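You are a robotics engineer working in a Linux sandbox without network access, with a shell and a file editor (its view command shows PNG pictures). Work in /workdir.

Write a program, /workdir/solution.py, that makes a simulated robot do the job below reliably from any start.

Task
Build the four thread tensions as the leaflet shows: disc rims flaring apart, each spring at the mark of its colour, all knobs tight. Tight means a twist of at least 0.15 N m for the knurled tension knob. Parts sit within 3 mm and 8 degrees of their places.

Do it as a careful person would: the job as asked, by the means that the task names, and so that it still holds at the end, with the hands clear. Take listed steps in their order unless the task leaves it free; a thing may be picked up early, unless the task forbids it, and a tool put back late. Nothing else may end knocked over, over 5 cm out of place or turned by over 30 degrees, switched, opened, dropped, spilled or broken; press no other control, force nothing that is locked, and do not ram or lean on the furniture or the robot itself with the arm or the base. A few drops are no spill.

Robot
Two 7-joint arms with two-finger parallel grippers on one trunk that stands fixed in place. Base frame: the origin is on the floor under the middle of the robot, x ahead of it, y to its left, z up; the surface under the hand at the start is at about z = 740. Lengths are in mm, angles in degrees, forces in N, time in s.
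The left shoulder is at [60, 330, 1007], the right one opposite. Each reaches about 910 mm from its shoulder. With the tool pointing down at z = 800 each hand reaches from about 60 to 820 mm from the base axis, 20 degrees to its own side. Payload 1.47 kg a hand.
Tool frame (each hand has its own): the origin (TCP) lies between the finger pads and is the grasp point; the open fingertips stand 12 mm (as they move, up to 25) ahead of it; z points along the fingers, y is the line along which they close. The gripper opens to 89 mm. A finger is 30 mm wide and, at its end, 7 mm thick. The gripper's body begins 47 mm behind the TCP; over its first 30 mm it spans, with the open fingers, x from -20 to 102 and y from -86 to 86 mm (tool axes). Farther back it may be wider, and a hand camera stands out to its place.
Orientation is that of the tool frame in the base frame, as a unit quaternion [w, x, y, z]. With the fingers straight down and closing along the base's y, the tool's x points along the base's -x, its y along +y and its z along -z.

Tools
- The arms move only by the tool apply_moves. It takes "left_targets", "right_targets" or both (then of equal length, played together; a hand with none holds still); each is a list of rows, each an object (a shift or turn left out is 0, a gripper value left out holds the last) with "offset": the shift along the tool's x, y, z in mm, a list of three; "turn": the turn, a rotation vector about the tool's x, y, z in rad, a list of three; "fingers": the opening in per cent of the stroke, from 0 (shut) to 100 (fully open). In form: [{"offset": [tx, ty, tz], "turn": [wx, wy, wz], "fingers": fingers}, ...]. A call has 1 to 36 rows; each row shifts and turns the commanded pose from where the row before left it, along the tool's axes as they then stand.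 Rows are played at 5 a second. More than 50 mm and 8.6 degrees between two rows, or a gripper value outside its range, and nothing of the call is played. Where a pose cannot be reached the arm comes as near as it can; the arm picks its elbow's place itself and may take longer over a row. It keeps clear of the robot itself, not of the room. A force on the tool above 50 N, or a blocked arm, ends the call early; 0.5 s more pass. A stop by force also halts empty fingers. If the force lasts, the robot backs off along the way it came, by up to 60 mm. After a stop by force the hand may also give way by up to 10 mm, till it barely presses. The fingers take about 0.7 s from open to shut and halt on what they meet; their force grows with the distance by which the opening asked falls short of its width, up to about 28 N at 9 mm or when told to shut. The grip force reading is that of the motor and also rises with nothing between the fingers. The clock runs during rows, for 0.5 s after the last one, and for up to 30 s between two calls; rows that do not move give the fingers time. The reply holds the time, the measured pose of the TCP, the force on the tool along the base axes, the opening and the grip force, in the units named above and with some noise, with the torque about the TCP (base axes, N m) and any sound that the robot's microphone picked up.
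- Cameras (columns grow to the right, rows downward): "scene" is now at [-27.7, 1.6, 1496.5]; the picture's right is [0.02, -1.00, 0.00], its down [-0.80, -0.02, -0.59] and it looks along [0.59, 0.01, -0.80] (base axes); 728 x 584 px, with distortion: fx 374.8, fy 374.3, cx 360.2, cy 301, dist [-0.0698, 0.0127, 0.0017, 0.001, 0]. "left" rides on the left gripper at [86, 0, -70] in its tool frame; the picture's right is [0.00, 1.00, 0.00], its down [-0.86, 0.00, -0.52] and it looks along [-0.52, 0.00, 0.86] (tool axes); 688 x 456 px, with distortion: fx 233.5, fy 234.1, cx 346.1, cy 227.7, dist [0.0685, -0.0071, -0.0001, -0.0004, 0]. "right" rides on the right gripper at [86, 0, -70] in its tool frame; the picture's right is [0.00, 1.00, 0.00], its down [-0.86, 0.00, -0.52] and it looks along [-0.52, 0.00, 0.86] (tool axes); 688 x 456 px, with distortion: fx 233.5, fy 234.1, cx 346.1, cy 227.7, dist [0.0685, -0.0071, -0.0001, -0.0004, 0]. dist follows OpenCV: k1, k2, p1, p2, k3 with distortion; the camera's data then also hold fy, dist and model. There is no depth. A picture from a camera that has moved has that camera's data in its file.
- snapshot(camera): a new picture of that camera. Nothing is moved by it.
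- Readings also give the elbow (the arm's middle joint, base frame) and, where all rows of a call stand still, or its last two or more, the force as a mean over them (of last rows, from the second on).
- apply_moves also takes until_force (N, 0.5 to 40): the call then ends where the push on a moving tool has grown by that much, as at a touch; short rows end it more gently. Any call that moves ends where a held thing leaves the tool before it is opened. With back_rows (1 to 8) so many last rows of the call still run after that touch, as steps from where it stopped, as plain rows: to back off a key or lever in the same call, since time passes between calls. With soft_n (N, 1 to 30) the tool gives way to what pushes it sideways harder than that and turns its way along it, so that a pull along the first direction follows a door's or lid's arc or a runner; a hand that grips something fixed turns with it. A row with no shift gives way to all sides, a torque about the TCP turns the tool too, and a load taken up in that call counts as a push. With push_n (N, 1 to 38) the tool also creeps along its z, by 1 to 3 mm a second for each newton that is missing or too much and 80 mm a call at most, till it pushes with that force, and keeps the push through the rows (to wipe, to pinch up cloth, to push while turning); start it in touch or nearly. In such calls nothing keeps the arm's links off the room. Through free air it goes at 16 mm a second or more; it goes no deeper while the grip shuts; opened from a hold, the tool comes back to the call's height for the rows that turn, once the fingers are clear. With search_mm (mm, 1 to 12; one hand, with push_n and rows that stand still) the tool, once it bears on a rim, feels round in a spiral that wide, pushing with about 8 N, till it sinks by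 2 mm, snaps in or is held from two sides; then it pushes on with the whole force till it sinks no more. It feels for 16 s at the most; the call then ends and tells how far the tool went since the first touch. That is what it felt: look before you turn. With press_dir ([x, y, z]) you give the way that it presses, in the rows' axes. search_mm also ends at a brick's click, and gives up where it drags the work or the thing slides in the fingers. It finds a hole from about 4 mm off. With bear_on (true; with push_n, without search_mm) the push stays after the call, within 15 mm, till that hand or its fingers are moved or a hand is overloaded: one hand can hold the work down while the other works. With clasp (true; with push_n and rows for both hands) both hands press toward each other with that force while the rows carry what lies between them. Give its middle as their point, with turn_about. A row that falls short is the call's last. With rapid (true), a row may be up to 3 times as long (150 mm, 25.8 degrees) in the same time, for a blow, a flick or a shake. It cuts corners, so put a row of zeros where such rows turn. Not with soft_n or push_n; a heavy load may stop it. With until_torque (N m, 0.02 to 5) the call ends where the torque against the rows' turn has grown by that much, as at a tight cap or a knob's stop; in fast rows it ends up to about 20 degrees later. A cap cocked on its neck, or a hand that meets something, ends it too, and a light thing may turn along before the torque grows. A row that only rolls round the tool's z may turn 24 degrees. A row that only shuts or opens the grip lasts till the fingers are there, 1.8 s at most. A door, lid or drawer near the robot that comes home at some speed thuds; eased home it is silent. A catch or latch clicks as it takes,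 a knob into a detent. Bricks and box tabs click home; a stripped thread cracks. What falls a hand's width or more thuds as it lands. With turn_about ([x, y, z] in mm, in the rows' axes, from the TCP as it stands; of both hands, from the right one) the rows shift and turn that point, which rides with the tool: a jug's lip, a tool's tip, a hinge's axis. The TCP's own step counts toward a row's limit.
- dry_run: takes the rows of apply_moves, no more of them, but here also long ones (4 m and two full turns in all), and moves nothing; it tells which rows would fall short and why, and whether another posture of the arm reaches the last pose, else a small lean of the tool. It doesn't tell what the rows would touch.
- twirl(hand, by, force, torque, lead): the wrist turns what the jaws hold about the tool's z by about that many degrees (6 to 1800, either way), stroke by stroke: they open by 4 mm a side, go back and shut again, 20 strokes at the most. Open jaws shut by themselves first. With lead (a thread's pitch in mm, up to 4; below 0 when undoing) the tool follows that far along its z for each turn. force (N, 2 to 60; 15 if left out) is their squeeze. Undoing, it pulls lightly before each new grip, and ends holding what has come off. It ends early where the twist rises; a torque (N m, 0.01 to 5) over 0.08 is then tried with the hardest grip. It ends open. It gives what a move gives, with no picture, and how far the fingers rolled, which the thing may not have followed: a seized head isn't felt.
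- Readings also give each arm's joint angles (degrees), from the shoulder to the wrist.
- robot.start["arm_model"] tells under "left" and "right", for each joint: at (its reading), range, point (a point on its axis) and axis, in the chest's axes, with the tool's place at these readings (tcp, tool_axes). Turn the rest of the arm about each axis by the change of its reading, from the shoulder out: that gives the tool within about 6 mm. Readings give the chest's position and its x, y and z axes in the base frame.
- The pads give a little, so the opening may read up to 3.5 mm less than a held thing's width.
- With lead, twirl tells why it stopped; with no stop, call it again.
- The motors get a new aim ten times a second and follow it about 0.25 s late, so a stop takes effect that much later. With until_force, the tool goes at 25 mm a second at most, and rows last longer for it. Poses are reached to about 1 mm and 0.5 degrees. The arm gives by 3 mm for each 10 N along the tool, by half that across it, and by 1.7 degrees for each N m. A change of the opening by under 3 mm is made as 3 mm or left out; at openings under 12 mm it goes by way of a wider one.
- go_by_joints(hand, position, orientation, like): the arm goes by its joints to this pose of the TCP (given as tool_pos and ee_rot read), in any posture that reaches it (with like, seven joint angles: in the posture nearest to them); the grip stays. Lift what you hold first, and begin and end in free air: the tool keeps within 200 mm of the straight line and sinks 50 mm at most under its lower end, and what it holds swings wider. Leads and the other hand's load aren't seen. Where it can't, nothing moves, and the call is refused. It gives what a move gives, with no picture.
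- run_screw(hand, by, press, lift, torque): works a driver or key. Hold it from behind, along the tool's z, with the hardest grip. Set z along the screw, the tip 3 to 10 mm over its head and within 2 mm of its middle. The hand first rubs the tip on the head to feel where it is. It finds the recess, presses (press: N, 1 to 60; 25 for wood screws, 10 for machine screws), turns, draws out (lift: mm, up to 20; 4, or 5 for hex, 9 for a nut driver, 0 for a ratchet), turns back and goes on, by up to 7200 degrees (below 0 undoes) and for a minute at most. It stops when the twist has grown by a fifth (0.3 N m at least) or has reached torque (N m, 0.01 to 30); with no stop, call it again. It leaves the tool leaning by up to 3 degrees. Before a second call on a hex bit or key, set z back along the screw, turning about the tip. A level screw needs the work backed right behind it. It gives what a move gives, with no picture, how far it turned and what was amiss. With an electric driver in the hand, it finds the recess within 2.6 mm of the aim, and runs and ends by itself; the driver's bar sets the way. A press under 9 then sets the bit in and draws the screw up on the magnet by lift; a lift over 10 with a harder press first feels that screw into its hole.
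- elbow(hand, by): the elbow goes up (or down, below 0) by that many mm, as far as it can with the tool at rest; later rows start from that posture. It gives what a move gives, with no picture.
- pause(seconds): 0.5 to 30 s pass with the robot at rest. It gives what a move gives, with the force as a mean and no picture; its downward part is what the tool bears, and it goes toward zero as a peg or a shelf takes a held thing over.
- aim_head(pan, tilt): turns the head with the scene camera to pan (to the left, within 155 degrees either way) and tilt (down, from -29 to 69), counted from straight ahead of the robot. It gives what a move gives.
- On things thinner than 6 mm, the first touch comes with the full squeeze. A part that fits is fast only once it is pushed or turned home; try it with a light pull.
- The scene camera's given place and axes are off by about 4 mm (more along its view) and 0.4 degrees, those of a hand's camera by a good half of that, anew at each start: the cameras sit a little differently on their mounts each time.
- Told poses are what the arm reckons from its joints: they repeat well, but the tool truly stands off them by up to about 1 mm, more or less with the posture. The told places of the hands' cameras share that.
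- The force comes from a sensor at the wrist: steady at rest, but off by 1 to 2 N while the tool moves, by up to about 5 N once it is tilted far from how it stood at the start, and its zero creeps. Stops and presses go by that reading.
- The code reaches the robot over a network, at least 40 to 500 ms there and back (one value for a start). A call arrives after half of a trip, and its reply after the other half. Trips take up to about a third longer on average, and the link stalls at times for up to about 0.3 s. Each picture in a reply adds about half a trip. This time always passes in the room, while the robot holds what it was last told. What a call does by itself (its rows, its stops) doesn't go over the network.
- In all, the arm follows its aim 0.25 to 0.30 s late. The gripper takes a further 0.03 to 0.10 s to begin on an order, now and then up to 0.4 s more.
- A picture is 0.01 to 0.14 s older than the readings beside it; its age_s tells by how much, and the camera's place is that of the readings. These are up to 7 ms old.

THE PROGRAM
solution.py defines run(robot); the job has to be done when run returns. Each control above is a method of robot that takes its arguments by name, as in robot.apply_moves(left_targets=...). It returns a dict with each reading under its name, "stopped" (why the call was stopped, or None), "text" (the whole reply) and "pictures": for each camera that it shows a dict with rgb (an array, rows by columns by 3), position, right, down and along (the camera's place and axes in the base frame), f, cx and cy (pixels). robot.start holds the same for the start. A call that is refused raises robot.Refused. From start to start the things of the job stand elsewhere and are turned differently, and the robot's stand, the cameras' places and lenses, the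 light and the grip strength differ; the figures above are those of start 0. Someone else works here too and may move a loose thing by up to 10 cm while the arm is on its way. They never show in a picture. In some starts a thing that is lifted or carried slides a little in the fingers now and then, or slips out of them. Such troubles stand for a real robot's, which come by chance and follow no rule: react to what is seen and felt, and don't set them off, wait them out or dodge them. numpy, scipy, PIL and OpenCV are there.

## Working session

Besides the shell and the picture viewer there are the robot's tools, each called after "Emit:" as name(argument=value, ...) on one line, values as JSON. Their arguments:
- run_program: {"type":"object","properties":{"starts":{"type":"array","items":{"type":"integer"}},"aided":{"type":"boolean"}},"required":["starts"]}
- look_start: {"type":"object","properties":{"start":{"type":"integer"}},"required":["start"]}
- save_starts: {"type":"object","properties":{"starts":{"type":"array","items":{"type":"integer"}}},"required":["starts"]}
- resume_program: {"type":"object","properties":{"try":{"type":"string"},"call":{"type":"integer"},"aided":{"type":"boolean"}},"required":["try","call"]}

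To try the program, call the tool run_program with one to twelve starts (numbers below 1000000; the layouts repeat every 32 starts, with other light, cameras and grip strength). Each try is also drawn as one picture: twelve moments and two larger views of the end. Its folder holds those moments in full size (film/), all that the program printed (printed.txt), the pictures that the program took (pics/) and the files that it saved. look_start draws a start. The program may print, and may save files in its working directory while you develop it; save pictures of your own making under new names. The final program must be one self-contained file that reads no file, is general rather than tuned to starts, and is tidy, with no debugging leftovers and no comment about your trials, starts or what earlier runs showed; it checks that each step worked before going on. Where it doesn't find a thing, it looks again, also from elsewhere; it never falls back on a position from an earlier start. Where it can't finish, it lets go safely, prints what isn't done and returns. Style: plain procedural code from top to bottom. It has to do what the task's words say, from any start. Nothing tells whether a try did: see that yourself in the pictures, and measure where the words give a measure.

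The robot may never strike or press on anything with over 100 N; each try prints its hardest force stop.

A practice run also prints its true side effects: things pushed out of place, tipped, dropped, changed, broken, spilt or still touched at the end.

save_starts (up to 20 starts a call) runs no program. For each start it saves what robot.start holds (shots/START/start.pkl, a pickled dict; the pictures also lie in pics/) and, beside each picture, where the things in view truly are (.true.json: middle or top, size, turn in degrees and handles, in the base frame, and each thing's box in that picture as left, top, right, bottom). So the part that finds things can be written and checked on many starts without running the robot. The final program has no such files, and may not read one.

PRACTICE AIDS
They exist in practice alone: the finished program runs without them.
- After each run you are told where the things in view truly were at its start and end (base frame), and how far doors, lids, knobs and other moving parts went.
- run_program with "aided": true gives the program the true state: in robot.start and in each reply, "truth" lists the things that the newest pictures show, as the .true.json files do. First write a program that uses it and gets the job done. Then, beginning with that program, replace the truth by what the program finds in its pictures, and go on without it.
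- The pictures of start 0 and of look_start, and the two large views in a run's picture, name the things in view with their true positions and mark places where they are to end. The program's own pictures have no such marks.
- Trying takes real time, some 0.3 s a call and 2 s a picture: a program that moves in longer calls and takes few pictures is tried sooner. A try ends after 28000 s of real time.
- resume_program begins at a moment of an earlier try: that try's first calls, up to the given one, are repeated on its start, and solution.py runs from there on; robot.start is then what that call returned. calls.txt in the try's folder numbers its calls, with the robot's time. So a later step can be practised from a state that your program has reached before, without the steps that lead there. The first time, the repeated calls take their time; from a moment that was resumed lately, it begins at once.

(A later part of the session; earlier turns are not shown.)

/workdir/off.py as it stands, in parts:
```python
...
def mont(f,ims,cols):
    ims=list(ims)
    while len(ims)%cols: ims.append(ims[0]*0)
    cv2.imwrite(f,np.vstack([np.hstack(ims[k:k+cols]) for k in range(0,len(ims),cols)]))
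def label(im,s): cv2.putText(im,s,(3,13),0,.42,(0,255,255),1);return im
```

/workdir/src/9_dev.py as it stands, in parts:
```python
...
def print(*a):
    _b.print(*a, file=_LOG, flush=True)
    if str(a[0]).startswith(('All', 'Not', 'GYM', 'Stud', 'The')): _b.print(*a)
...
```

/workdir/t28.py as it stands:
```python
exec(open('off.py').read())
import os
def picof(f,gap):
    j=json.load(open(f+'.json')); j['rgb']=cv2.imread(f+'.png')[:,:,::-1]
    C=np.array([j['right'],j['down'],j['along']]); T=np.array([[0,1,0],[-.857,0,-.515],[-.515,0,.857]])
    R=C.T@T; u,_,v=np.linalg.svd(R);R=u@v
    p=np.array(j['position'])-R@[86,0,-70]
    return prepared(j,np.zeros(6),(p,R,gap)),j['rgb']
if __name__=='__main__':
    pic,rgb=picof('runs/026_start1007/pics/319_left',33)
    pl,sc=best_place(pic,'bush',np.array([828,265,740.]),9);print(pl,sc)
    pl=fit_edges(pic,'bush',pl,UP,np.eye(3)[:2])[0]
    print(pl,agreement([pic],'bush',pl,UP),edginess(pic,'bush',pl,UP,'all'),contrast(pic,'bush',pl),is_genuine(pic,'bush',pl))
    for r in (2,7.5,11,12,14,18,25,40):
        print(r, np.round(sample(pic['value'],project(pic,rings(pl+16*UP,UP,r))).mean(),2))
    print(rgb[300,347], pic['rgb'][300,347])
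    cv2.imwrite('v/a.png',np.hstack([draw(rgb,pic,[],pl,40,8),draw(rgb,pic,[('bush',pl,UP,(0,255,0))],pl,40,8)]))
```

Emit:
run_program(starts=[1039,1012,1013,1014,1015,1016,1017,1018,1019,1020,1021,1022])

```text
start 1039: the program ran to its end; ended at 1854 s after 728 calls; force stops 0; side effects: none; picture: runs/027_start1039/film.png
truly, at the start (base frame, mm): spacer bush middle [828.0, 265.0, 748.0], turned 34.0 degrees; steel tension disc middle [661.0, 68.0, 778.0], turned -94.0 degrees; brass tension disc middle [725.0, 64.0, 778.0], turned -94.0 degrees; tension spring middle [651.0, 147.0, 752.0], turned -121.0 degrees; spacer bush middle [420.0, 213.0, 748.0], turned -47.0 degrees; steel tension disc middle [657.0, 5.0, 778.0], turned -94.0 degrees; brass tension disc middle [720.0, 0.0, 778.0], turned -94.0 degrees; tension spring middle [499.0, 201.0, 752.0], turned -77.0 degrees; spacer bush middle [379.0, 61.0, 748.0], turned -41.0 degrees; steel tension disc middle [652.0, -59.0, 778.0], turned -94.0 degrees; brass tension disc middle [716.0, -64.0, 778.0], turned -94.0 degrees; tension spring middle [699.0, 199.0, 752.0], turned -77.0 degrees; spacer bush middle [593.0, 199.0, 748.0], turned -36.0 degrees; steel tension disc middle [647.0, -123.0, 778.0], turned -94.0 degrees; brass tension disc middle [711.0, -128.0, 778.0], turned -94.0 degrees; tension spring middle [661.0, 192.0, 752.0], turned -137.0 degrees
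truly, at the end (base frame, mm): spacer bush middle [540.0, -97.0, 766.0], turned 11.0 degrees; steel tension disc middle [540.0, 88.0, 776.0], turned -98.0 degrees; brass tension disc middle [540.0, -98.0, 780.0], turned -112.0 degrees; tension spring middle [540.0, 88.0, 794.0], turned -133.0 degrees; steel tension disc middle [540.0, -98.0, 776.0], turned -91.0 degrees; brass tension disc middle [540.0, -36.0, 780.0], turned -108.0 degrees; tension spring middle [541.0, 27.0, 794.0], turned -104.0 degrees; steel tension disc middle [540.0, 26.0, 776.0], turned -78.0 degrees; brass tension disc middle [540.0, 88.0, 780.0], turned -123.0 degrees; tension spring middle [539.0, -36.0, 794.0], turned -101.0 degrees; steel tension disc middle [540.0, -36.0, 776.0], turned -53.0 degrees; brass tension disc middle [540.0, 26.0, 780.0], turned -89.0 degrees; tension spring middle [540.0, -98.0, 794.0], turned -151.0 degrees; knurled tension knob middle [540.0, 26.0, 816.0], turned 130.0 degrees; knurled tension knob middle [540.0, 88.0, 816.0], turned 118.0 degrees; knurled tension knob middle [540.0, -36.0, 816.0], turned -111.0 degrees
The bush part is not in the fingers; looking for it.
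All four tensions are built.

start 1012: the program ran to its end; ended at 2044 s after 819 calls; force stops 0; side effects: none; picture: runs/027_start1012/film.png
truly, at the start (base frame, mm): spacer bush middle [427.0, 168.0, 748.0], turned -30.0 degrees; steel tension disc middle [714.0, -21.0, 778.0], turned -94.0 degrees; brass tension disc middle [778.0, -25.0, 778.0], turned -94.0 degrees; tension spring middle [739.0, 86.0, 752.0], turned 51.0 degrees; spacer bush middle [448.0, 243.0, 748.0], turned 95.0 degrees; steel tension disc middle [710.0, -85.0, 778.0], turned -94.0 degrees; brass tension disc middle [774.0, -89.0, 778.0], turned -94.0 degrees; tension spring middle [589.0, 227.0, 752.0], turned -80.0 degrees; spacer bush middle [510.0, 56.0, 748.0], turned -81.0 degrees; steel tension disc middle [706.0, -149.0, 778.0], turned -94.0 degrees; brass tension disc middle [770.0, -153.0, 778.0], turned -94.0 degrees; tension spring middle [865.0, 263.0, 752.0], turned -10.0 degrees; spacer bush middle [607.0, 153.0, 748.0], turned -120.0 degrees; steel tension disc middle [702.0, -213.0, 778.0], turned -94.0 degrees; brass tension disc middle [766.0, -217.0, 778.0], turned -94.0 degrees; tension spring middle [761.0, 206.0, 752.0], turned -87.0 degrees
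truly, at the end (base frame, mm): steel tension disc middle [590.0, 38.0, 776.0], turned -89.0 degrees; brass tension disc middle [590.0, 39.0, 780.0], turned -80.0 degrees; tension spring middle [590.0, 38.0, 794.0], turned 66.0 degrees; steel tension disc middle [590.0, -148.0, 776.0], turned -67.0 degrees; brass tension disc middle [590.0, -148.0, 780.0], turned -123.0 degrees; tension spring middle [590.0, -24.0, 794.0], turned -73.0 degrees; spacer bush middle [590.0, 38.0, 766.0], turned -95.0 degrees; steel tension disc middle [590.0, -86.0, 776.0], turned -53.0 degrees; brass tension disc middle [590.0, -24.0, 780.0], turned -90.0 degrees; tension spring middle [591.0, -86.0, 794.0], turned -31.0 degrees; spacer bush middle [590.0, -24.0, 766.0], turned -103.0 degrees; steel tension disc middle [590.0, -24.0, 776.0], turned -38.0 degrees; brass tension disc middle [590.0, -86.0, 780.0], turned -91.0 degrees; tension spring middle [591.0, -148.0, 794.0], turned -105.0 degrees; knurled tension knob middle [590.0, 38.0, 816.0], turned -96.0 degrees; knurled tension knob middle [590.0, -24.0, 816.0], turned 90.0 degrees
The bush part is not in the fingers; looking for it.
The bush part is not in the fingers; looking for it.
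All four tensions are built.

start 1013: the program ran to its end; ended at 2099 s after 823 calls; force stops 0; side effects: none; picture: runs/027_start1013/film.png
truly, at the start (base frame, mm): spacer bush middle [608.0, -170.0, 748.0], turned -38.0 degrees; steel tension disc middle [673.0, 73.0, 778.0], turned -90.0 degrees; brass tension disc middle [737.0, 73.0, 778.0], turned -90.0 degrees; tension spring middle [743.0, 149.0, 752.0], turned -91.0 degrees; spacer bush middle [365.0, 210.0, 748.0], turned 8.0 degrees; steel tension disc middle [672.0, 9.0, 778.0], turned -90.0 degrees; brass tension disc middle [736.0, 9.0, 778.0], turned -90.0 degrees; tension spring middle [596.0, 155.0, 752.0], turned -120.0 degrees; spacer bush middle [410.0, 51.0, 748.0], turned -91.0 degrees; steel tension disc middle [672.0, -55.0, 778.0], turned -90.0 degrees; brass tension disc middle [736.0, -55.0, 778.0], turned -90.0 degrees; tension spring middle [660.0, 227.0, 752.0], turned 11.0 degrees; spacer bush middle [554.0, 193.0, 748.0], turned -54.0 degrees; steel tension disc middle [672.0, -119.0, 778.0], turned -90.0 degrees; brass tension disc middle [736.0, -119.0, 778.0], turned -90.0 degrees; tension spring middle [557.0, 255.0, 752.0], turned 107.0 degrees
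truly, at the end (base frame, mm): steel tension disc middle [540.0, -36.0, 776.0], turned -90.0 degrees; brass tension disc middle [540.0, 88.0, 780.0], turned -94.0 degrees; tension spring middle [539.0, 89.0, 794.0], turned -91.0 degrees; steel tension disc middle [540.0, -98.0, 776.0], turned -113.0 degrees; brass tension disc middle [540.0, -36.0, 780.0], turned -118.0 degrees; tension spring middle [540.0, 26.0, 794.0], turned -143.0 degrees; spacer bush middle [540.0, -97.0, 766.0], turned -33.0 degrees; steel tension disc middle [540.0, 26.0, 776.0], turned -64.0 degrees; brass tension disc middle [540.0, -98.0, 780.0], turned -68.0 degrees; tension spring middle [541.0, -35.0, 794.0], turned -106.0 degrees; spacer bush middle [540.0, 88.0, 766.0], turned -79.0 degrees; steel tension disc middle [539.0, 88.0, 776.0], turned -82.0 degrees; brass tension disc middle [540.0, 26.0, 780.0], turned -97.0 degrees; tension spring middle [540.0, -98.0, 794.0], turned 94.0 degrees; knurled tension knob middle [540.0, 88.0, 816.0], turned 156.0 degrees; knurled tension knob middle [540.0, 26.0, 816.0], turned 9.0 degrees
The bush part is not in the fingers; looking for it.
The spring part is not in the fingers; looking for it.
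All four tensions are built.

start 1014: the program ran to its end; ended at 2273 s after 889 calls; force stops 0; side effects: none; picture: runs/027_start1014/film.png
truly, at the start (base frame, mm): spacer bush middle [745.0, 131.0, 748.0], turned 155.0 degrees; steel tension disc middle [640.0, 9.0, 778.0], turned -91.0 degrees; brass tension disc middle [704.0, 7.0, 778.0], turned -91.0 degrees; tension spring middle [661.0, 108.0, 752.0], turned -115.0 degrees; spacer bush middle [392.0, -26.0, 748.0], turned -123.0 degrees; steel tension disc middle [639.0, -55.0, 778.0], turned -91.0 degrees; brass tension disc middle [703.0, -57.0, 778.0], turned -91.0 degrees; tension spring middle [576.0, 110.0, 752.0], turned -129.0 degrees; spacer bush middle [364.0, 16.0, 748.0], turned -104.0 degrees; steel tension disc middle [637.0, -119.0, 778.0], turned -91.0 degrees; brass tension disc middle [701.0, -121.0, 778.0], turned -91.0 degrees; tension spring middle [636.0, 150.0, 752.0], turned -110.0 degrees; spacer bush middle [415.0, 69.0, 748.0], turned 163.0 degrees; steel tension disc middle [636.0, -183.0, 778.0], turned -91.0 degrees; brass tension disc middle [700.0, -185.0, 778.0], turned -91.0 degrees; tension spring middle [529.0, 146.0, 752.0], turned 84.0 degrees
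truly, at the end (base frame, mm): steel tension disc middle [540.0, -198.0, 776.0], turned -81.0 degrees; brass tension disc middle [540.0, -136.0, 780.0], turned -49.0 degrees; tension spring middle [539.0, -12.0, 794.0], turned -149.0 degrees; brass tension disc middle [541.0, -198.0, 780.0], turned -102.0 degrees; spacer bush middle [540.0, -198.0, 766.0], turned -106.0 degrees; brass tension disc middle [540.0, -74.0, 780.0], turned -97.0 degrees; brass tension disc middle [540.0, -12.0, 780.0], turned -80.0 degrees; tension spring middle [541.0, -198.0, 794.0], turned 36.0 degrees; knurled tension knob middle [540.0, -12.0, 816.0], turned 59.0 degrees; knurled tension knob middle [540.0, -74.0, 816.0], turned 113.0 degrees; knurled tension knob middle [540.0, -198.0, 816.0], turned -80.0 degrees; knurled tension knob middle [540.0, -136.0, 816.0], turned -29.0 degrees; chain divider middle [520.0, 250.0, 755.0], turned -98.0 degrees; chain divider middle [580.0, 250.0, 755.0], turned -85.0 degrees; crossbar middle [700.0, 476.0, 747.0], turned -87.0 degrees; crossbar middle [700.0, 416.0, 747.0], turned -94.0 degrees
The bush part is not in the fingers; looking for it.
The bush part is not in the fingers; looking for it.
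The bush part is not in the fingers; looking for it.
All four tensions are built.

start 1015: the program ran to its end; ended at 2052 s after 701 calls; force stops 0; side effects: none; picture: runs/027_start1015/film.png
truly, at the start (base frame, mm): spacer bush middle [792.0, 137.0, 748.0], turned 72.0 degrees; steel tension disc middle [706.0, 27.0, 778.0], turned -84.0 degrees; brass tension disc middle [769.0, 33.0, 778.0], turned -84.0 degrees; tension spring middle [747.0, 216.0, 752.0], turned 174.0 degrees; spacer bush middle [625.0, 211.0, 748.0], turned -100.0 degrees; steel tension disc middle [712.0, -37.0, 778.0], turned -84.0 degrees; brass tension disc middle [776.0, -31.0, 778.0], turned -84.0 degrees; tension spring middle [692.0, 98.0, 752.0], turned 20.0 degrees; spacer bush middle [462.0, 34.0, 748.0], turned 141.0 degrees; steel tension disc middle [718.0, -101.0, 778.0], turned -84.0 degrees; brass tension disc middle [782.0, -94.0, 778.0], turned -84.0 degrees; tension spring middle [754.0, 164.0, 752.0], turned 11.0 degrees; spacer bush middle [485.0, -106.0, 748.0], turned 8.0 degrees; steel tension disc middle [725.0, -164.0, 778.0], turned -84.0 degrees; brass tension disc middle [788.0, -158.0, 778.0], turned -84.0 degrees; tension spring middle [581.0, 134.0, 752.0], turned -49.0 degrees
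truly, at the end (base frame, mm): steel tension disc middle [590.0, 38.0, 776.0], turned -88.0 degrees; brass tension disc middle [590.0, 38.0, 780.0], turned -68.0 degrees; tension spring middle [590.0, 38.0, 794.0], turned 171.0 degrees; steel tension disc middle [590.0, -148.0, 776.0], turned -79.0 degrees; brass tension disc middle [590.0, -86.0, 780.0], turned -93.0 degrees; tension spring middle [591.0, -25.0, 794.0], turned 52.0 degrees; spacer bush middle [590.0, -24.0, 766.0], turned -178.0 degrees; steel tension disc middle [590.0, -24.0, 776.0], turned -40.0 degrees; brass tension disc middle [590.0, -24.0, 780.0], turned -85.0 degrees; tension spring middle [590.0, -87.0, 794.0], turned -26.0 degrees; spacer bush middle [590.0, 38.0, 766.0], turned 12.0 degrees; steel tension disc middle [590.0, -86.0, 776.0], turned -88.0 degrees; brass tension disc middle [590.0, -148.0, 780.0], turned -98.0 degrees; tension spring middle [590.0, -148.0, 794.0], turned -58.0 degrees; knurled tension knob middle [590.0, -86.0, 816.0], turned 15.0 degrees; knurled tension knob middle [590.0, 38.0, 816.0], turned -175.0 degrees
The bush part is not in the fingers; looking for it.
The spring part is not in the fingers; looking for it.
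All four tensions are built.

start 1016: the program ran to its end; ended at 1721 s after 653 calls; force stops 0; side effects: none; picture: runs/027_start1016/film.png
truly, at the start (base frame, mm): spacer bush middle [538.0, 198.0, 748.0], turned -124.0 degrees; steel tension disc middle [712.0, 55.0, 778.0], turned -91.0 degrees; brass tension disc middle [776.0, 54.0, 778.0], turned -91.0 degrees; tension spring middle [622.0, 226.0, 752.0], turned -111.0 degrees; spacer bush middle [462.0, 126.0, 748.0], turned 91.0 degrees; steel tension disc middle [711.0, -9.0, 778.0], turned -91.0 degrees; brass tension disc middle [775.0, -10.0, 778.0], turned -91.0 degrees; tension spring middle [643.0, 288.0, 752.0], turned 51.0 degrees; spacer bush middle [423.0, -30.0, 748.0], turned 169.0 degrees; steel tension disc middle [710.0, -73.0, 778.0], turned -91.0 degrees; brass tension disc middle [774.0, -74.0, 778.0], turned -91.0 degrees; tension spring middle [732.0, 323.0, 752.0], turned 18.0 degrees; spacer bush middle [583.0, 180.0, 748.0], turned -153.0 degrees; steel tension disc middle [709.0, -137.0, 778.0], turned -91.0 degrees; brass tension disc middle [773.0, -138.0, 778.0], turned -91.0 degrees; tension spring middle [791.0, 293.0, 752.0], turned 35.0 degrees
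truly, at the end (base frame, mm): steel tension disc middle [590.0, 89.0, 776.0], turned -95.0 degrees; brass tension disc middle [590.0, 88.0, 780.0], turned -78.0 degrees; tension spring middle [590.0, 88.0, 794.0], turned -110.0 degrees; spacer bush middle [590.0, 26.0, 766.0], turned 104.0 degrees; steel tension disc middle [590.0, -98.0, 776.0], turned -66.0 degrees; brass tension disc middle [590.0, -98.0, 780.0], turned -93.0 degrees; tension spring middle [590.0, 25.0, 794.0], turned 56.0 degrees; spacer bush middle [590.0, 88.0, 766.0], turned 170.0 degrees; steel tension disc middle [590.0, -35.0, 776.0], turned -59.0 degrees; brass tension disc middle [590.0, -36.0, 780.0], turned -95.0 degrees; tension spring middle [590.0, -36.0, 794.0], turned -2.0 degrees; steel tension disc middle [590.0, 26.0, 776.0], turned -40.0 degrees; brass tension disc middle [590.0, 26.0, 780.0], turned -85.0 degrees; tension spring middle [590.0, -98.0, 794.0], turned 8.0 degrees; knurled tension knob middle [590.0, -36.0, 816.0], turned -44.0 degrees; knurled tension knob middle [590.0, 88.0, 816.0], turned -92.0 degrees
All four tensions are built.

start 1017: the program ran to its end; ended at 1806 s after 647 calls; force stops 0; side effects: none; picture: runs/027_start1017/film.png
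truly, at the start (base frame, mm): spacer bush middle [566.0, 333.0, 748.0], turned -34.0 degrees; steel tension disc middle [654.0, 82.0, 778.0], turned -85.0 degrees; brass tension disc middle [718.0, 88.0, 778.0], turned -85.0 degrees; tension spring middle [708.0, 173.0, 752.0], turned 0.0 degrees; spacer bush middle [426.0, 70.0, 748.0], turned 98.0 degrees; steel tension disc middle [660.0, 19.0, 778.0], turned -85.0 degrees; brass tension disc middle [724.0, 24.0, 778.0], turned -85.0 degrees; tension spring middle [671.0, 162.0, 752.0], turned -61.0 degrees; spacer bush middle [394.0, 248.0, 748.0], turned 41.0 degrees; steel tension disc middle [666.0, -45.0, 778.0], turned -85.0 degrees; brass tension disc middle [729.0, -39.0, 778.0], turned -85.0 degrees; tension spring middle [674.0, 329.0, 752.0], turned 49.0 degrees; spacer bush middle [713.0, 410.0, 748.0], turned -113.0 degrees; steel tension disc middle [671.0, -109.0, 778.0], turned -85.0 degrees; brass tension disc middle [735.0, -103.0, 778.0], turned -85.0 degrees; tension spring middle [486.0, 288.0, 752.0], turned 52.0 degrees
truly, at the end (base frame, mm): steel tension disc middle [540.0, 76.0, 776.0], turned -71.0 degrees; brass tension disc middle [540.0, 14.0, 780.0], turned -51.0 degrees; tension spring middle [541.0, 138.0, 794.0], turned -21.0 degrees; spacer bush middle [540.0, -48.0, 766.0], turned 80.0 degrees; steel tension disc middle [540.0, 138.0, 776.0], turned -79.0 degrees; brass tension disc middle [540.0, -48.0, 780.0], turned -98.0 degrees; tension spring middle [540.0, 76.0, 794.0], turned -45.0 degrees; steel tension disc middle [540.0, -48.0, 776.0], turned -62.0 degrees; brass tension disc middle [540.0, 138.0, 780.0], turned -63.0 degrees; tension spring middle [541.0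, 14.0, 794.0], turned 31.0 degrees; steel tension disc middle [540.0, 14.0, 776.0], turned -47.0 degrees; brass tension disc middle [540.0, 76.0, 780.0], turned -77.0 degrees; tension spring middle [540.0, -47.0, 794.0], turned 10.0 degrees; knurled tension knob middle [540.0, 76.0, 816.0], turned -92.0 degrees; knurled tension knob middle [540.0, 138.0, 816.0], turned 3.0 degrees; knurled tension knob middle [540.0, 14.0, 816.0], turned -90.0 degrees
All four tensions are built.

start 1018: the program ran to its end; ended at 1965 s after 636 calls; force stops 0; side effects: none; picture: runs/027_start1018/film.png
truly, at the start (base frame, mm): spacer bush middle [436.0, -16.0, 748.0], turned -13.0 degrees; steel tension disc middle [663.0, -34.0, 778.0], turned -88.0 degrees; brass tension disc middle [727.0, -32.0, 778.0], turned -88.0 degrees; tension spring middle [615.0, 37.0, 752.0], turned -53.0 degrees; spacer bush middle [442.0, 156.0, 748.0], turned 47.0 degrees; steel tension disc middle [665.0, -98.0, 778.0], turned -88.0 degrees; brass tension disc middle [729.0, -96.0, 778.0], turned -88.0 degrees; tension spring middle [620.0, 126.0, 752.0], turned -22.0 degrees; spacer bush middle [412.0, -121.0, 748.0], turned -82.0 degrees; steel tension disc middle [668.0, -162.0, 778.0], turned -88.0 degrees; brass tension disc middle [732.0, -159.0, 778.0], turned -88.0 degrees; tension spring middle [584.0, 194.0, 752.0], turned -66.0 degrees; spacer bush middle [763.0, 168.0, 748.0], turned -87.0 degrees; steel tension disc middle [670.0, -226.0, 778.0], turned -88.0 degrees; brass tension disc middle [734.0, -223.0, 778.0], turned -88.0 degrees; tension spring middle [402.0, 42.0, 752.0], turned -60.0 degrees
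truly, at the end (base frame, mm): spacer bush middle [540.0, -74.0, 766.0], turned 1.0 degrees; steel tension disc middle [540.0, -11.0, 776.0], turned -76.0 degrees; brass tension disc middle [540.0, -12.0, 780.0], turned -49.0 degrees; tension spring middle [540.0, -12.0, 794.0], turned -67.0 degrees; spacer bush middle [540.0, -198.0, 766.0], turned -37.0 degrees; steel tension disc middle [540.0, -73.0, 776.0], turned -47.0 degrees; brass tension disc middle [540.0, -74.0, 780.0], turned -86.0 degrees; tension spring middle [540.0, -74.0, 794.0], turned -46.0 degrees; spacer bush middle [540.0, -11.0, 766.0], turned -79.0 degrees; steel tension disc middle [540.0, -135.0, 776.0], turned -47.0 degrees; brass tension disc middle [540.0, -136.0, 780.0], turned -80.0 degrees; tension spring middle [540.0, -137.0, 794.0], turned -102.0 degrees; spacer bush middle [540.0, -136.0, 766.0], turned -102.0 degrees; steel tension disc middle [540.0, -198.0, 776.0], turned -60.0 degrees; brass tension disc middle [540.0, -197.0, 780.0], turned -86.0 degrees; tension spring middle [540.0, -197.0, 794.0], turned -106.0 degrees
All four tensions are built.

start 1019: the program ran to its end; ended at 1820 s after 675 calls; force stops 0; side effects: none; picture: runs/027_start1019/film.png
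truly, at the start (base frame, mm): spacer bush middle [759.0, 203.0, 748.0], turned -68.0 degrees; steel tension disc middle [714.0, 73.0, 778.0], turned -90.0 degrees; brass tension disc middle [778.0, 73.0, 778.0], turned -90.0 degrees; tension spring middle [697.0, 251.0, 752.0], turned -71.0 degrees; spacer bush middle [724.0, 304.0, 748.0], turned -91.0 degrees; steel tension disc middle [713.0, 9.0, 778.0], turned -90.0 degrees; brass tension disc middle [777.0, 9.0, 778.0], turned -90.0 degrees; tension spring middle [750.0, 156.0, 752.0], turned -151.0 degrees; spacer bush middle [396.0, 277.0, 748.0], turned 116.0 degrees; steel tension disc middle [713.0, -55.0, 778.0], turned -90.0 degrees; brass tension disc middle [777.0, -55.0, 778.0], turned -90.0 degrees; tension spring middle [828.0, 305.0, 752.0], turned -25.0 degrees; spacer bush middle [702.0, 189.0, 748.0], turned 105.0 degrees; steel tension disc middle [712.0, -119.0, 778.0], turned -90.0 degrees; brass tension disc middle [776.0, -119.0, 778.0], turned -90.0 degrees; tension spring middle [596.0, 200.0, 752.0], turned 93.0 degrees
truly, at the end (base frame, mm): steel tension disc middle [590.0, 88.0, 776.0], turned -94.0 degrees; brass tension disc middle [589.0, 88.0, 780.0], turned -82.0 degrees; tension spring middle [590.0, 88.0, 794.0], turned -73.0 degrees; steel tension disc middle [591.0, -98.0, 776.0], turned -53.0 degrees; brass tension disc middle [590.0, -98.0, 780.0], turned -98.0 degrees; tension spring middle [590.0, 26.0, 794.0], turned -138.0 degrees; spacer bush middle [590.0, 26.0, 766.0], turned 121.0 degrees; steel tension disc middle [590.0, -35.0, 776.0], turned -55.0 degrees; brass tension disc middle [590.0, -36.0, 780.0], turned -99.0 degrees; tension spring middle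 [590.0, -36.0, 794.0], turned -43.0 degrees; spacer bush middle [590.0, 88.0, 766.0], turned 81.0 degrees; steel tension disc middle [590.0, 27.0, 776.0], turned -57.0 degrees; brass tension disc middle [590.0, 26.0, 780.0], turned -85.0 degrees; tension spring middle [589.0, -98.0, 794.0], turned 84.0 degrees; knurled tension knob middle [590.0, 88.0, 816.0], turned -162.0 degrees; knurled tension knob middle [590.0, -36.0, 816.0], turned -30.0 degrees
The spring part is not in the fingers; looking for it.
All four tensions are built.

start 1020: the program ran to its end; ended at 1842 s after 682 calls; force stops 0; side effects: none; picture: runs/027_start1020/film.png
truly, at the start (base frame, mm): spacer bush middle [375.0, 194.0, 748.0], turned -180.0 degrees; steel tension disc middle [659.0, 133.0, 778.0], turned -86.0 degrees; brass tension disc middle [723.0, 137.0, 778.0], turned -86.0 degrees; tension spring middle [725.0, 261.0, 752.0], turned -3.0 degrees; spacer bush middle [626.0, 202.0, 748.0], turned 25.0 degrees; steel tension disc middle [663.0, 69.0, 778.0], turned -86.0 degrees; brass tension disc middle [727.0, 73.0, 778.0], turned -86.0 degrees; tension spring middle [568.0, 243.0, 752.0], turned -119.0 degrees; spacer bush middle [390.0, 31.0, 748.0], turned -88.0 degrees; steel tension disc middle [668.0, 5.0, 778.0], turned -86.0 degrees; brass tension disc middle [731.0, 9.0, 778.0], turned -86.0 degrees; tension spring middle [702.0, 341.0, 752.0], turned -50.0 degrees; spacer bush middle [343.0, 50.0, 748.0], turned -30.0 degrees; steel tension disc middle [672.0, -59.0, 778.0], turned -86.0 degrees; brass tension disc middle [736.0, -54.0, 778.0], turned -86.0 degrees; tension spring middle [506.0, 257.0, 752.0], turned -56.0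 degrees
truly, at the end (base frame, mm): spacer bush middle [540.0, 76.0, 766.0], turned 149.0 degrees; steel tension disc middle [540.0, 139.0, 776.0], turned -89.0 degrees; brass tension disc middle [540.0, 138.0, 780.0], turned -78.0 degrees; tension spring middle [540.0, 137.0, 794.0], turned -2.0 degrees; spacer bush middle [540.0, 138.0, 766.0], turned 20.0 degrees; steel tension disc middle [540.0, -48.0, 776.0], turned -82.0 degrees; brass tension disc middle [540.0, 14.0, 780.0], turned -54.0 degrees; tension spring middle [541.0, 76.0, 794.0], turned -106.0 degrees; spacer bush middle [540.0, 15.0, 766.0], turned -96.0 degrees; steel tension disc middle [540.0, 14.0, 776.0], turned -76.0 degrees; brass tension disc middle [540.0, -48.0, 780.0], turned -101.0 degrees; tension spring middle [540.0, 15.0, 794.0], turned -71.0 degrees; spacer bush middle [540.0, -47.0, 766.0], turned -12.0 degrees; steel tension disc middle [540.0, 76.0, 776.0], turned -54.0 degrees; brass tension disc middle [540.0, 76.0, 780.0], turned -81.0 degrees; tension spring middle [540.0, -48.0, 794.0], turned -93.0 degrees
All four tensions are built.

start 1021: the program ran to its end; ended at 1953 s after 710 calls; force stops 0; side effects: none; picture: runs/027_start1021/film.png
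truly, at the start (base frame, mm): spacer bush middle [435.0, -77.0, 748.0], turned -21.0 degrees; steel tension disc middle [646.0, -33.0, 778.0], turned -88.0 degrees; brass tension disc middle [710.0, -30.0, 778.0], turned -88.0 degrees; tension spring middle [667.0, 127.0, 752.0], turned -49.0 degrees; spacer bush middle [368.0, 49.0, 748.0], turned 15.0 degrees; steel tension disc middle [649.0, -97.0, 778.0], turned -88.0 degrees; brass tension disc middle [713.0, -94.0, 778.0], turned -88.0 degrees; tension spring middle [620.0, 55.0, 752.0], turned -49.0 degrees; spacer bush middle [349.0, 226.0, 748.0], turned -136.0 degrees; steel tension disc middle [652.0, -161.0, 778.0], turned -88.0 degrees; brass tension disc middle [716.0, -158.0, 778.0], turned -88.0 degrees; tension spring middle [572.0, 75.0, 752.0], turned -84.0 degrees; spacer bush middle [394.0, -24.0, 748.0], turned -149.0 degrees; steel tension disc middle [654.0, -225.0, 778.0], turned -88.0 degrees; brass tension disc middle [718.0, -222.0, 778.0], turned -88.0 degrees; tension spring middle [497.0, 121.0, 752.0], turned 90.0 degrees
truly, at the end (base frame, mm): spacer bush middle [540.0, -12.0, 766.0], turned -10.0 degrees; steel tension disc middle [540.0, -74.0, 776.0], turned -61.0 degrees; brass tension disc middle [540.0, -12.0, 780.0], turned -77.0 degrees; tension spring middle [540.0, -12.0, 794.0], turned -53.0 degrees; steel tension disc middle [540.0, -12.0, 776.0], turned -94.0 degrees; brass tension disc middle [540.0, -74.0, 780.0], turned -29.0 degrees; tension spring middle [541.0, -73.0, 794.0], turned -56.0 degrees; spacer bush middle [540.0, -198.0, 766.0], turned -144.0 degrees; steel tension disc middle [540.0, -136.0, 776.0], turned -52.0 degrees; brass tension disc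 middle [540.0, -198.0, 780.0], turned -56.0 degrees; tension spring middle [540.0, -137.0, 794.0], turned -87.0 degrees; steel tension disc middle [540.0, -198.0, 776.0], turned -56.0 degrees; brass tension disc middle [540.0, -136.0, 780.0], turned -93.0 degrees; tension spring middle [541.0, -198.0, 794.0], turned 45.0 degrees; knurled tension knob middle [540.0, -12.0, 816.0], turned 74.0 degrees; knurled tension knob middle [540.0, -74.0, 816.0], turned 179.0 degrees
The knob part is not in the fingers; looking for it.
The knob part is not in the fingers; looking for it.
All four tensions are built.

start 1022: the program ran to its end; ended at 1853 s after 735 calls; force stops 0; side effects: none; picture: runs/027_start1022/film.png
truly, at the start (base frame, mm): spacer bush middle [666.0, 249.0, 748.0], turned -11.0 degrees; steel tension disc middle [640.0, -18.0, 778.0], turned -82.0 degrees; brass tension disc middle [704.0, -9.0, 778.0], turned -82.0 degrees; tension spring middle [654.0, 160.0, 752.0], turned 174.0 degrees; spacer bush middle [735.0, 80.0, 748.0], turned -159.0 degrees; steel tension disc middle [649.0, -81.0, 778.0], turned -82.0 degrees; brass tension disc middle [712.0, -72.0, 778.0], turned -82.0 degrees; tension spring middle [664.0, 80.0, 752.0], turned 177.0 degrees; spacer bush middle [810.0, 262.0, 748.0], turned -142.0 degrees; steel tension disc middle [657.0, -144.0, 778.0], turned -82.0 degrees; brass tension disc middle [721.0, -136.0, 778.0], turned -82.0 degrees; tension spring middle [577.0, 194.0, 752.0], turned 26.0 degrees; spacer bush middle [414.0, -100.0, 748.0], turned -169.0 degrees; steel tension disc middle [666.0, -208.0, 778.0], turned -82.0 degrees; brass tension disc middle [729.0, -199.0, 778.0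], turned -82.0 degrees; tension spring middle [499.0, 223.0, 752.0], turned 55.0 degrees
truly, at the end (base frame, mm): steel tension disc middle [540.0, 38.0, 776.0], turned -85.0 degrees; brass tension disc middle [540.0, 39.0, 780.0], turned -57.0 degrees; tension spring middle [541.0, 38.0, 794.0], turned 173.0 degrees; steel tension disc middle [540.0, -24.0, 776.0], turned -34.0 degrees; brass tension disc middle [540.0, -24.0, 780.0], turned -79.0 degrees; tension spring middle [541.0, -23.0, 794.0], turned 161.0 degrees; spacer bush middle [540.0, -148.0, 766.0], turned 164.0 degrees; steel tension disc middle [540.0, -86.0, 776.0], turned -38.0 degrees; brass tension disc middle [540.0, -148.0, 780.0], turned -46.0 degrees; tension spring middle [540.0, -85.0, 794.0], turned -6.0 degrees; steel tension disc middle [540.0, -148.0, 776.0], turned -45.0 degrees; brass tension disc middle [540.0, -86.0, 780.0], turned -83.0 degrees; tension spring middle [541.0, -148.0, 794.0], turned 10.0 degrees; knurled tension knob middle [540.0, -24.0, 816.0], turned 120.0 degrees; knurled tension knob middle [540.0, 38.0, 816.0], turned 4.0 degrees; knurled tension knob middle [540.0, -86.0, 816.0], turned 105.0 degrees
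The spring part is not in the fingers; looking for it.
All four tensions are built.
```

```bash
cd /workdir; ls runs/027_start1039/film; python3 -c "
import cv2;print(cv2.imread('runs/027_start1039/film.png').shape)
import glob
for f in sorted(glob.glob('runs/027_start1039/film/*')): 
    a=cv2.imread(f); print(f,None if a is None else a.shape)" | tail -6
```

```text
00_0s.png
01_44s.png
02_90s.png
03_131s.png
04_210s.png
05_329s.png
06_603s.png
07_786s.png
08_973s.png
09_1137s.png
10_1523s.png
11_1854s.png
runs/027_start1039/film/06_603s.png (400, 640, 3)
runs/027_start1039/film/07_786s.png (400, 640, 3)
runs/027_start1039/film/08_973s.png (400, 640, 3)
runs/027_start1039/film/09_1137s.png (400, 640, 3)
runs/027_start1039/film/10_1523s.png (400, 640, 3)
runs/027_start1039/film/11_1854s.png (400, 640, 3)
```

View /workdir/runs/027_start1039/film.png

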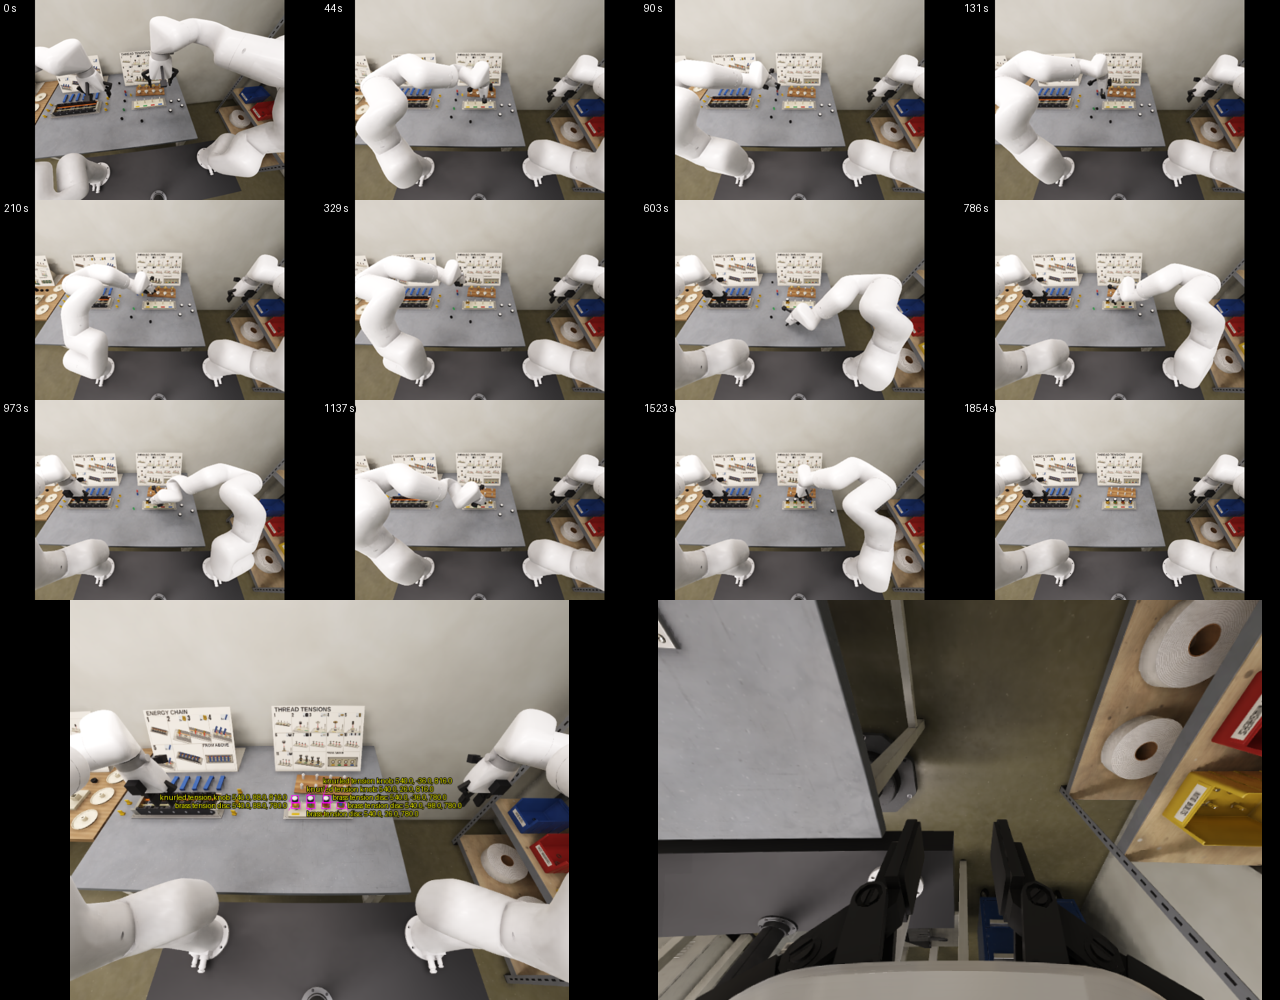

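```bash
cd /workdir; cat > t33.py <<'E'
exec(open('t28.py').read().split("if __name__")[0])
import re
ims=[];rows=[]
for d in sorted(glob.glob('runs/'+sys.argv[1]+'_start*')):
    f=sorted(glob.glob(d+'/pics/*.png'),key=lambda s:int(os.path.basename(s).split('_')[0]))[-1][:-4]
    a=cv2.imread(f+'.png');ims.append(label(cv2.resize(a[:400],None,fx=.72,fy=.72,interpolation=cv2.INTER_AREA),d[-4:]))
mont('v/a.png',ims,3)
E
python3 t33.py 027
```

```text
(no output)
```

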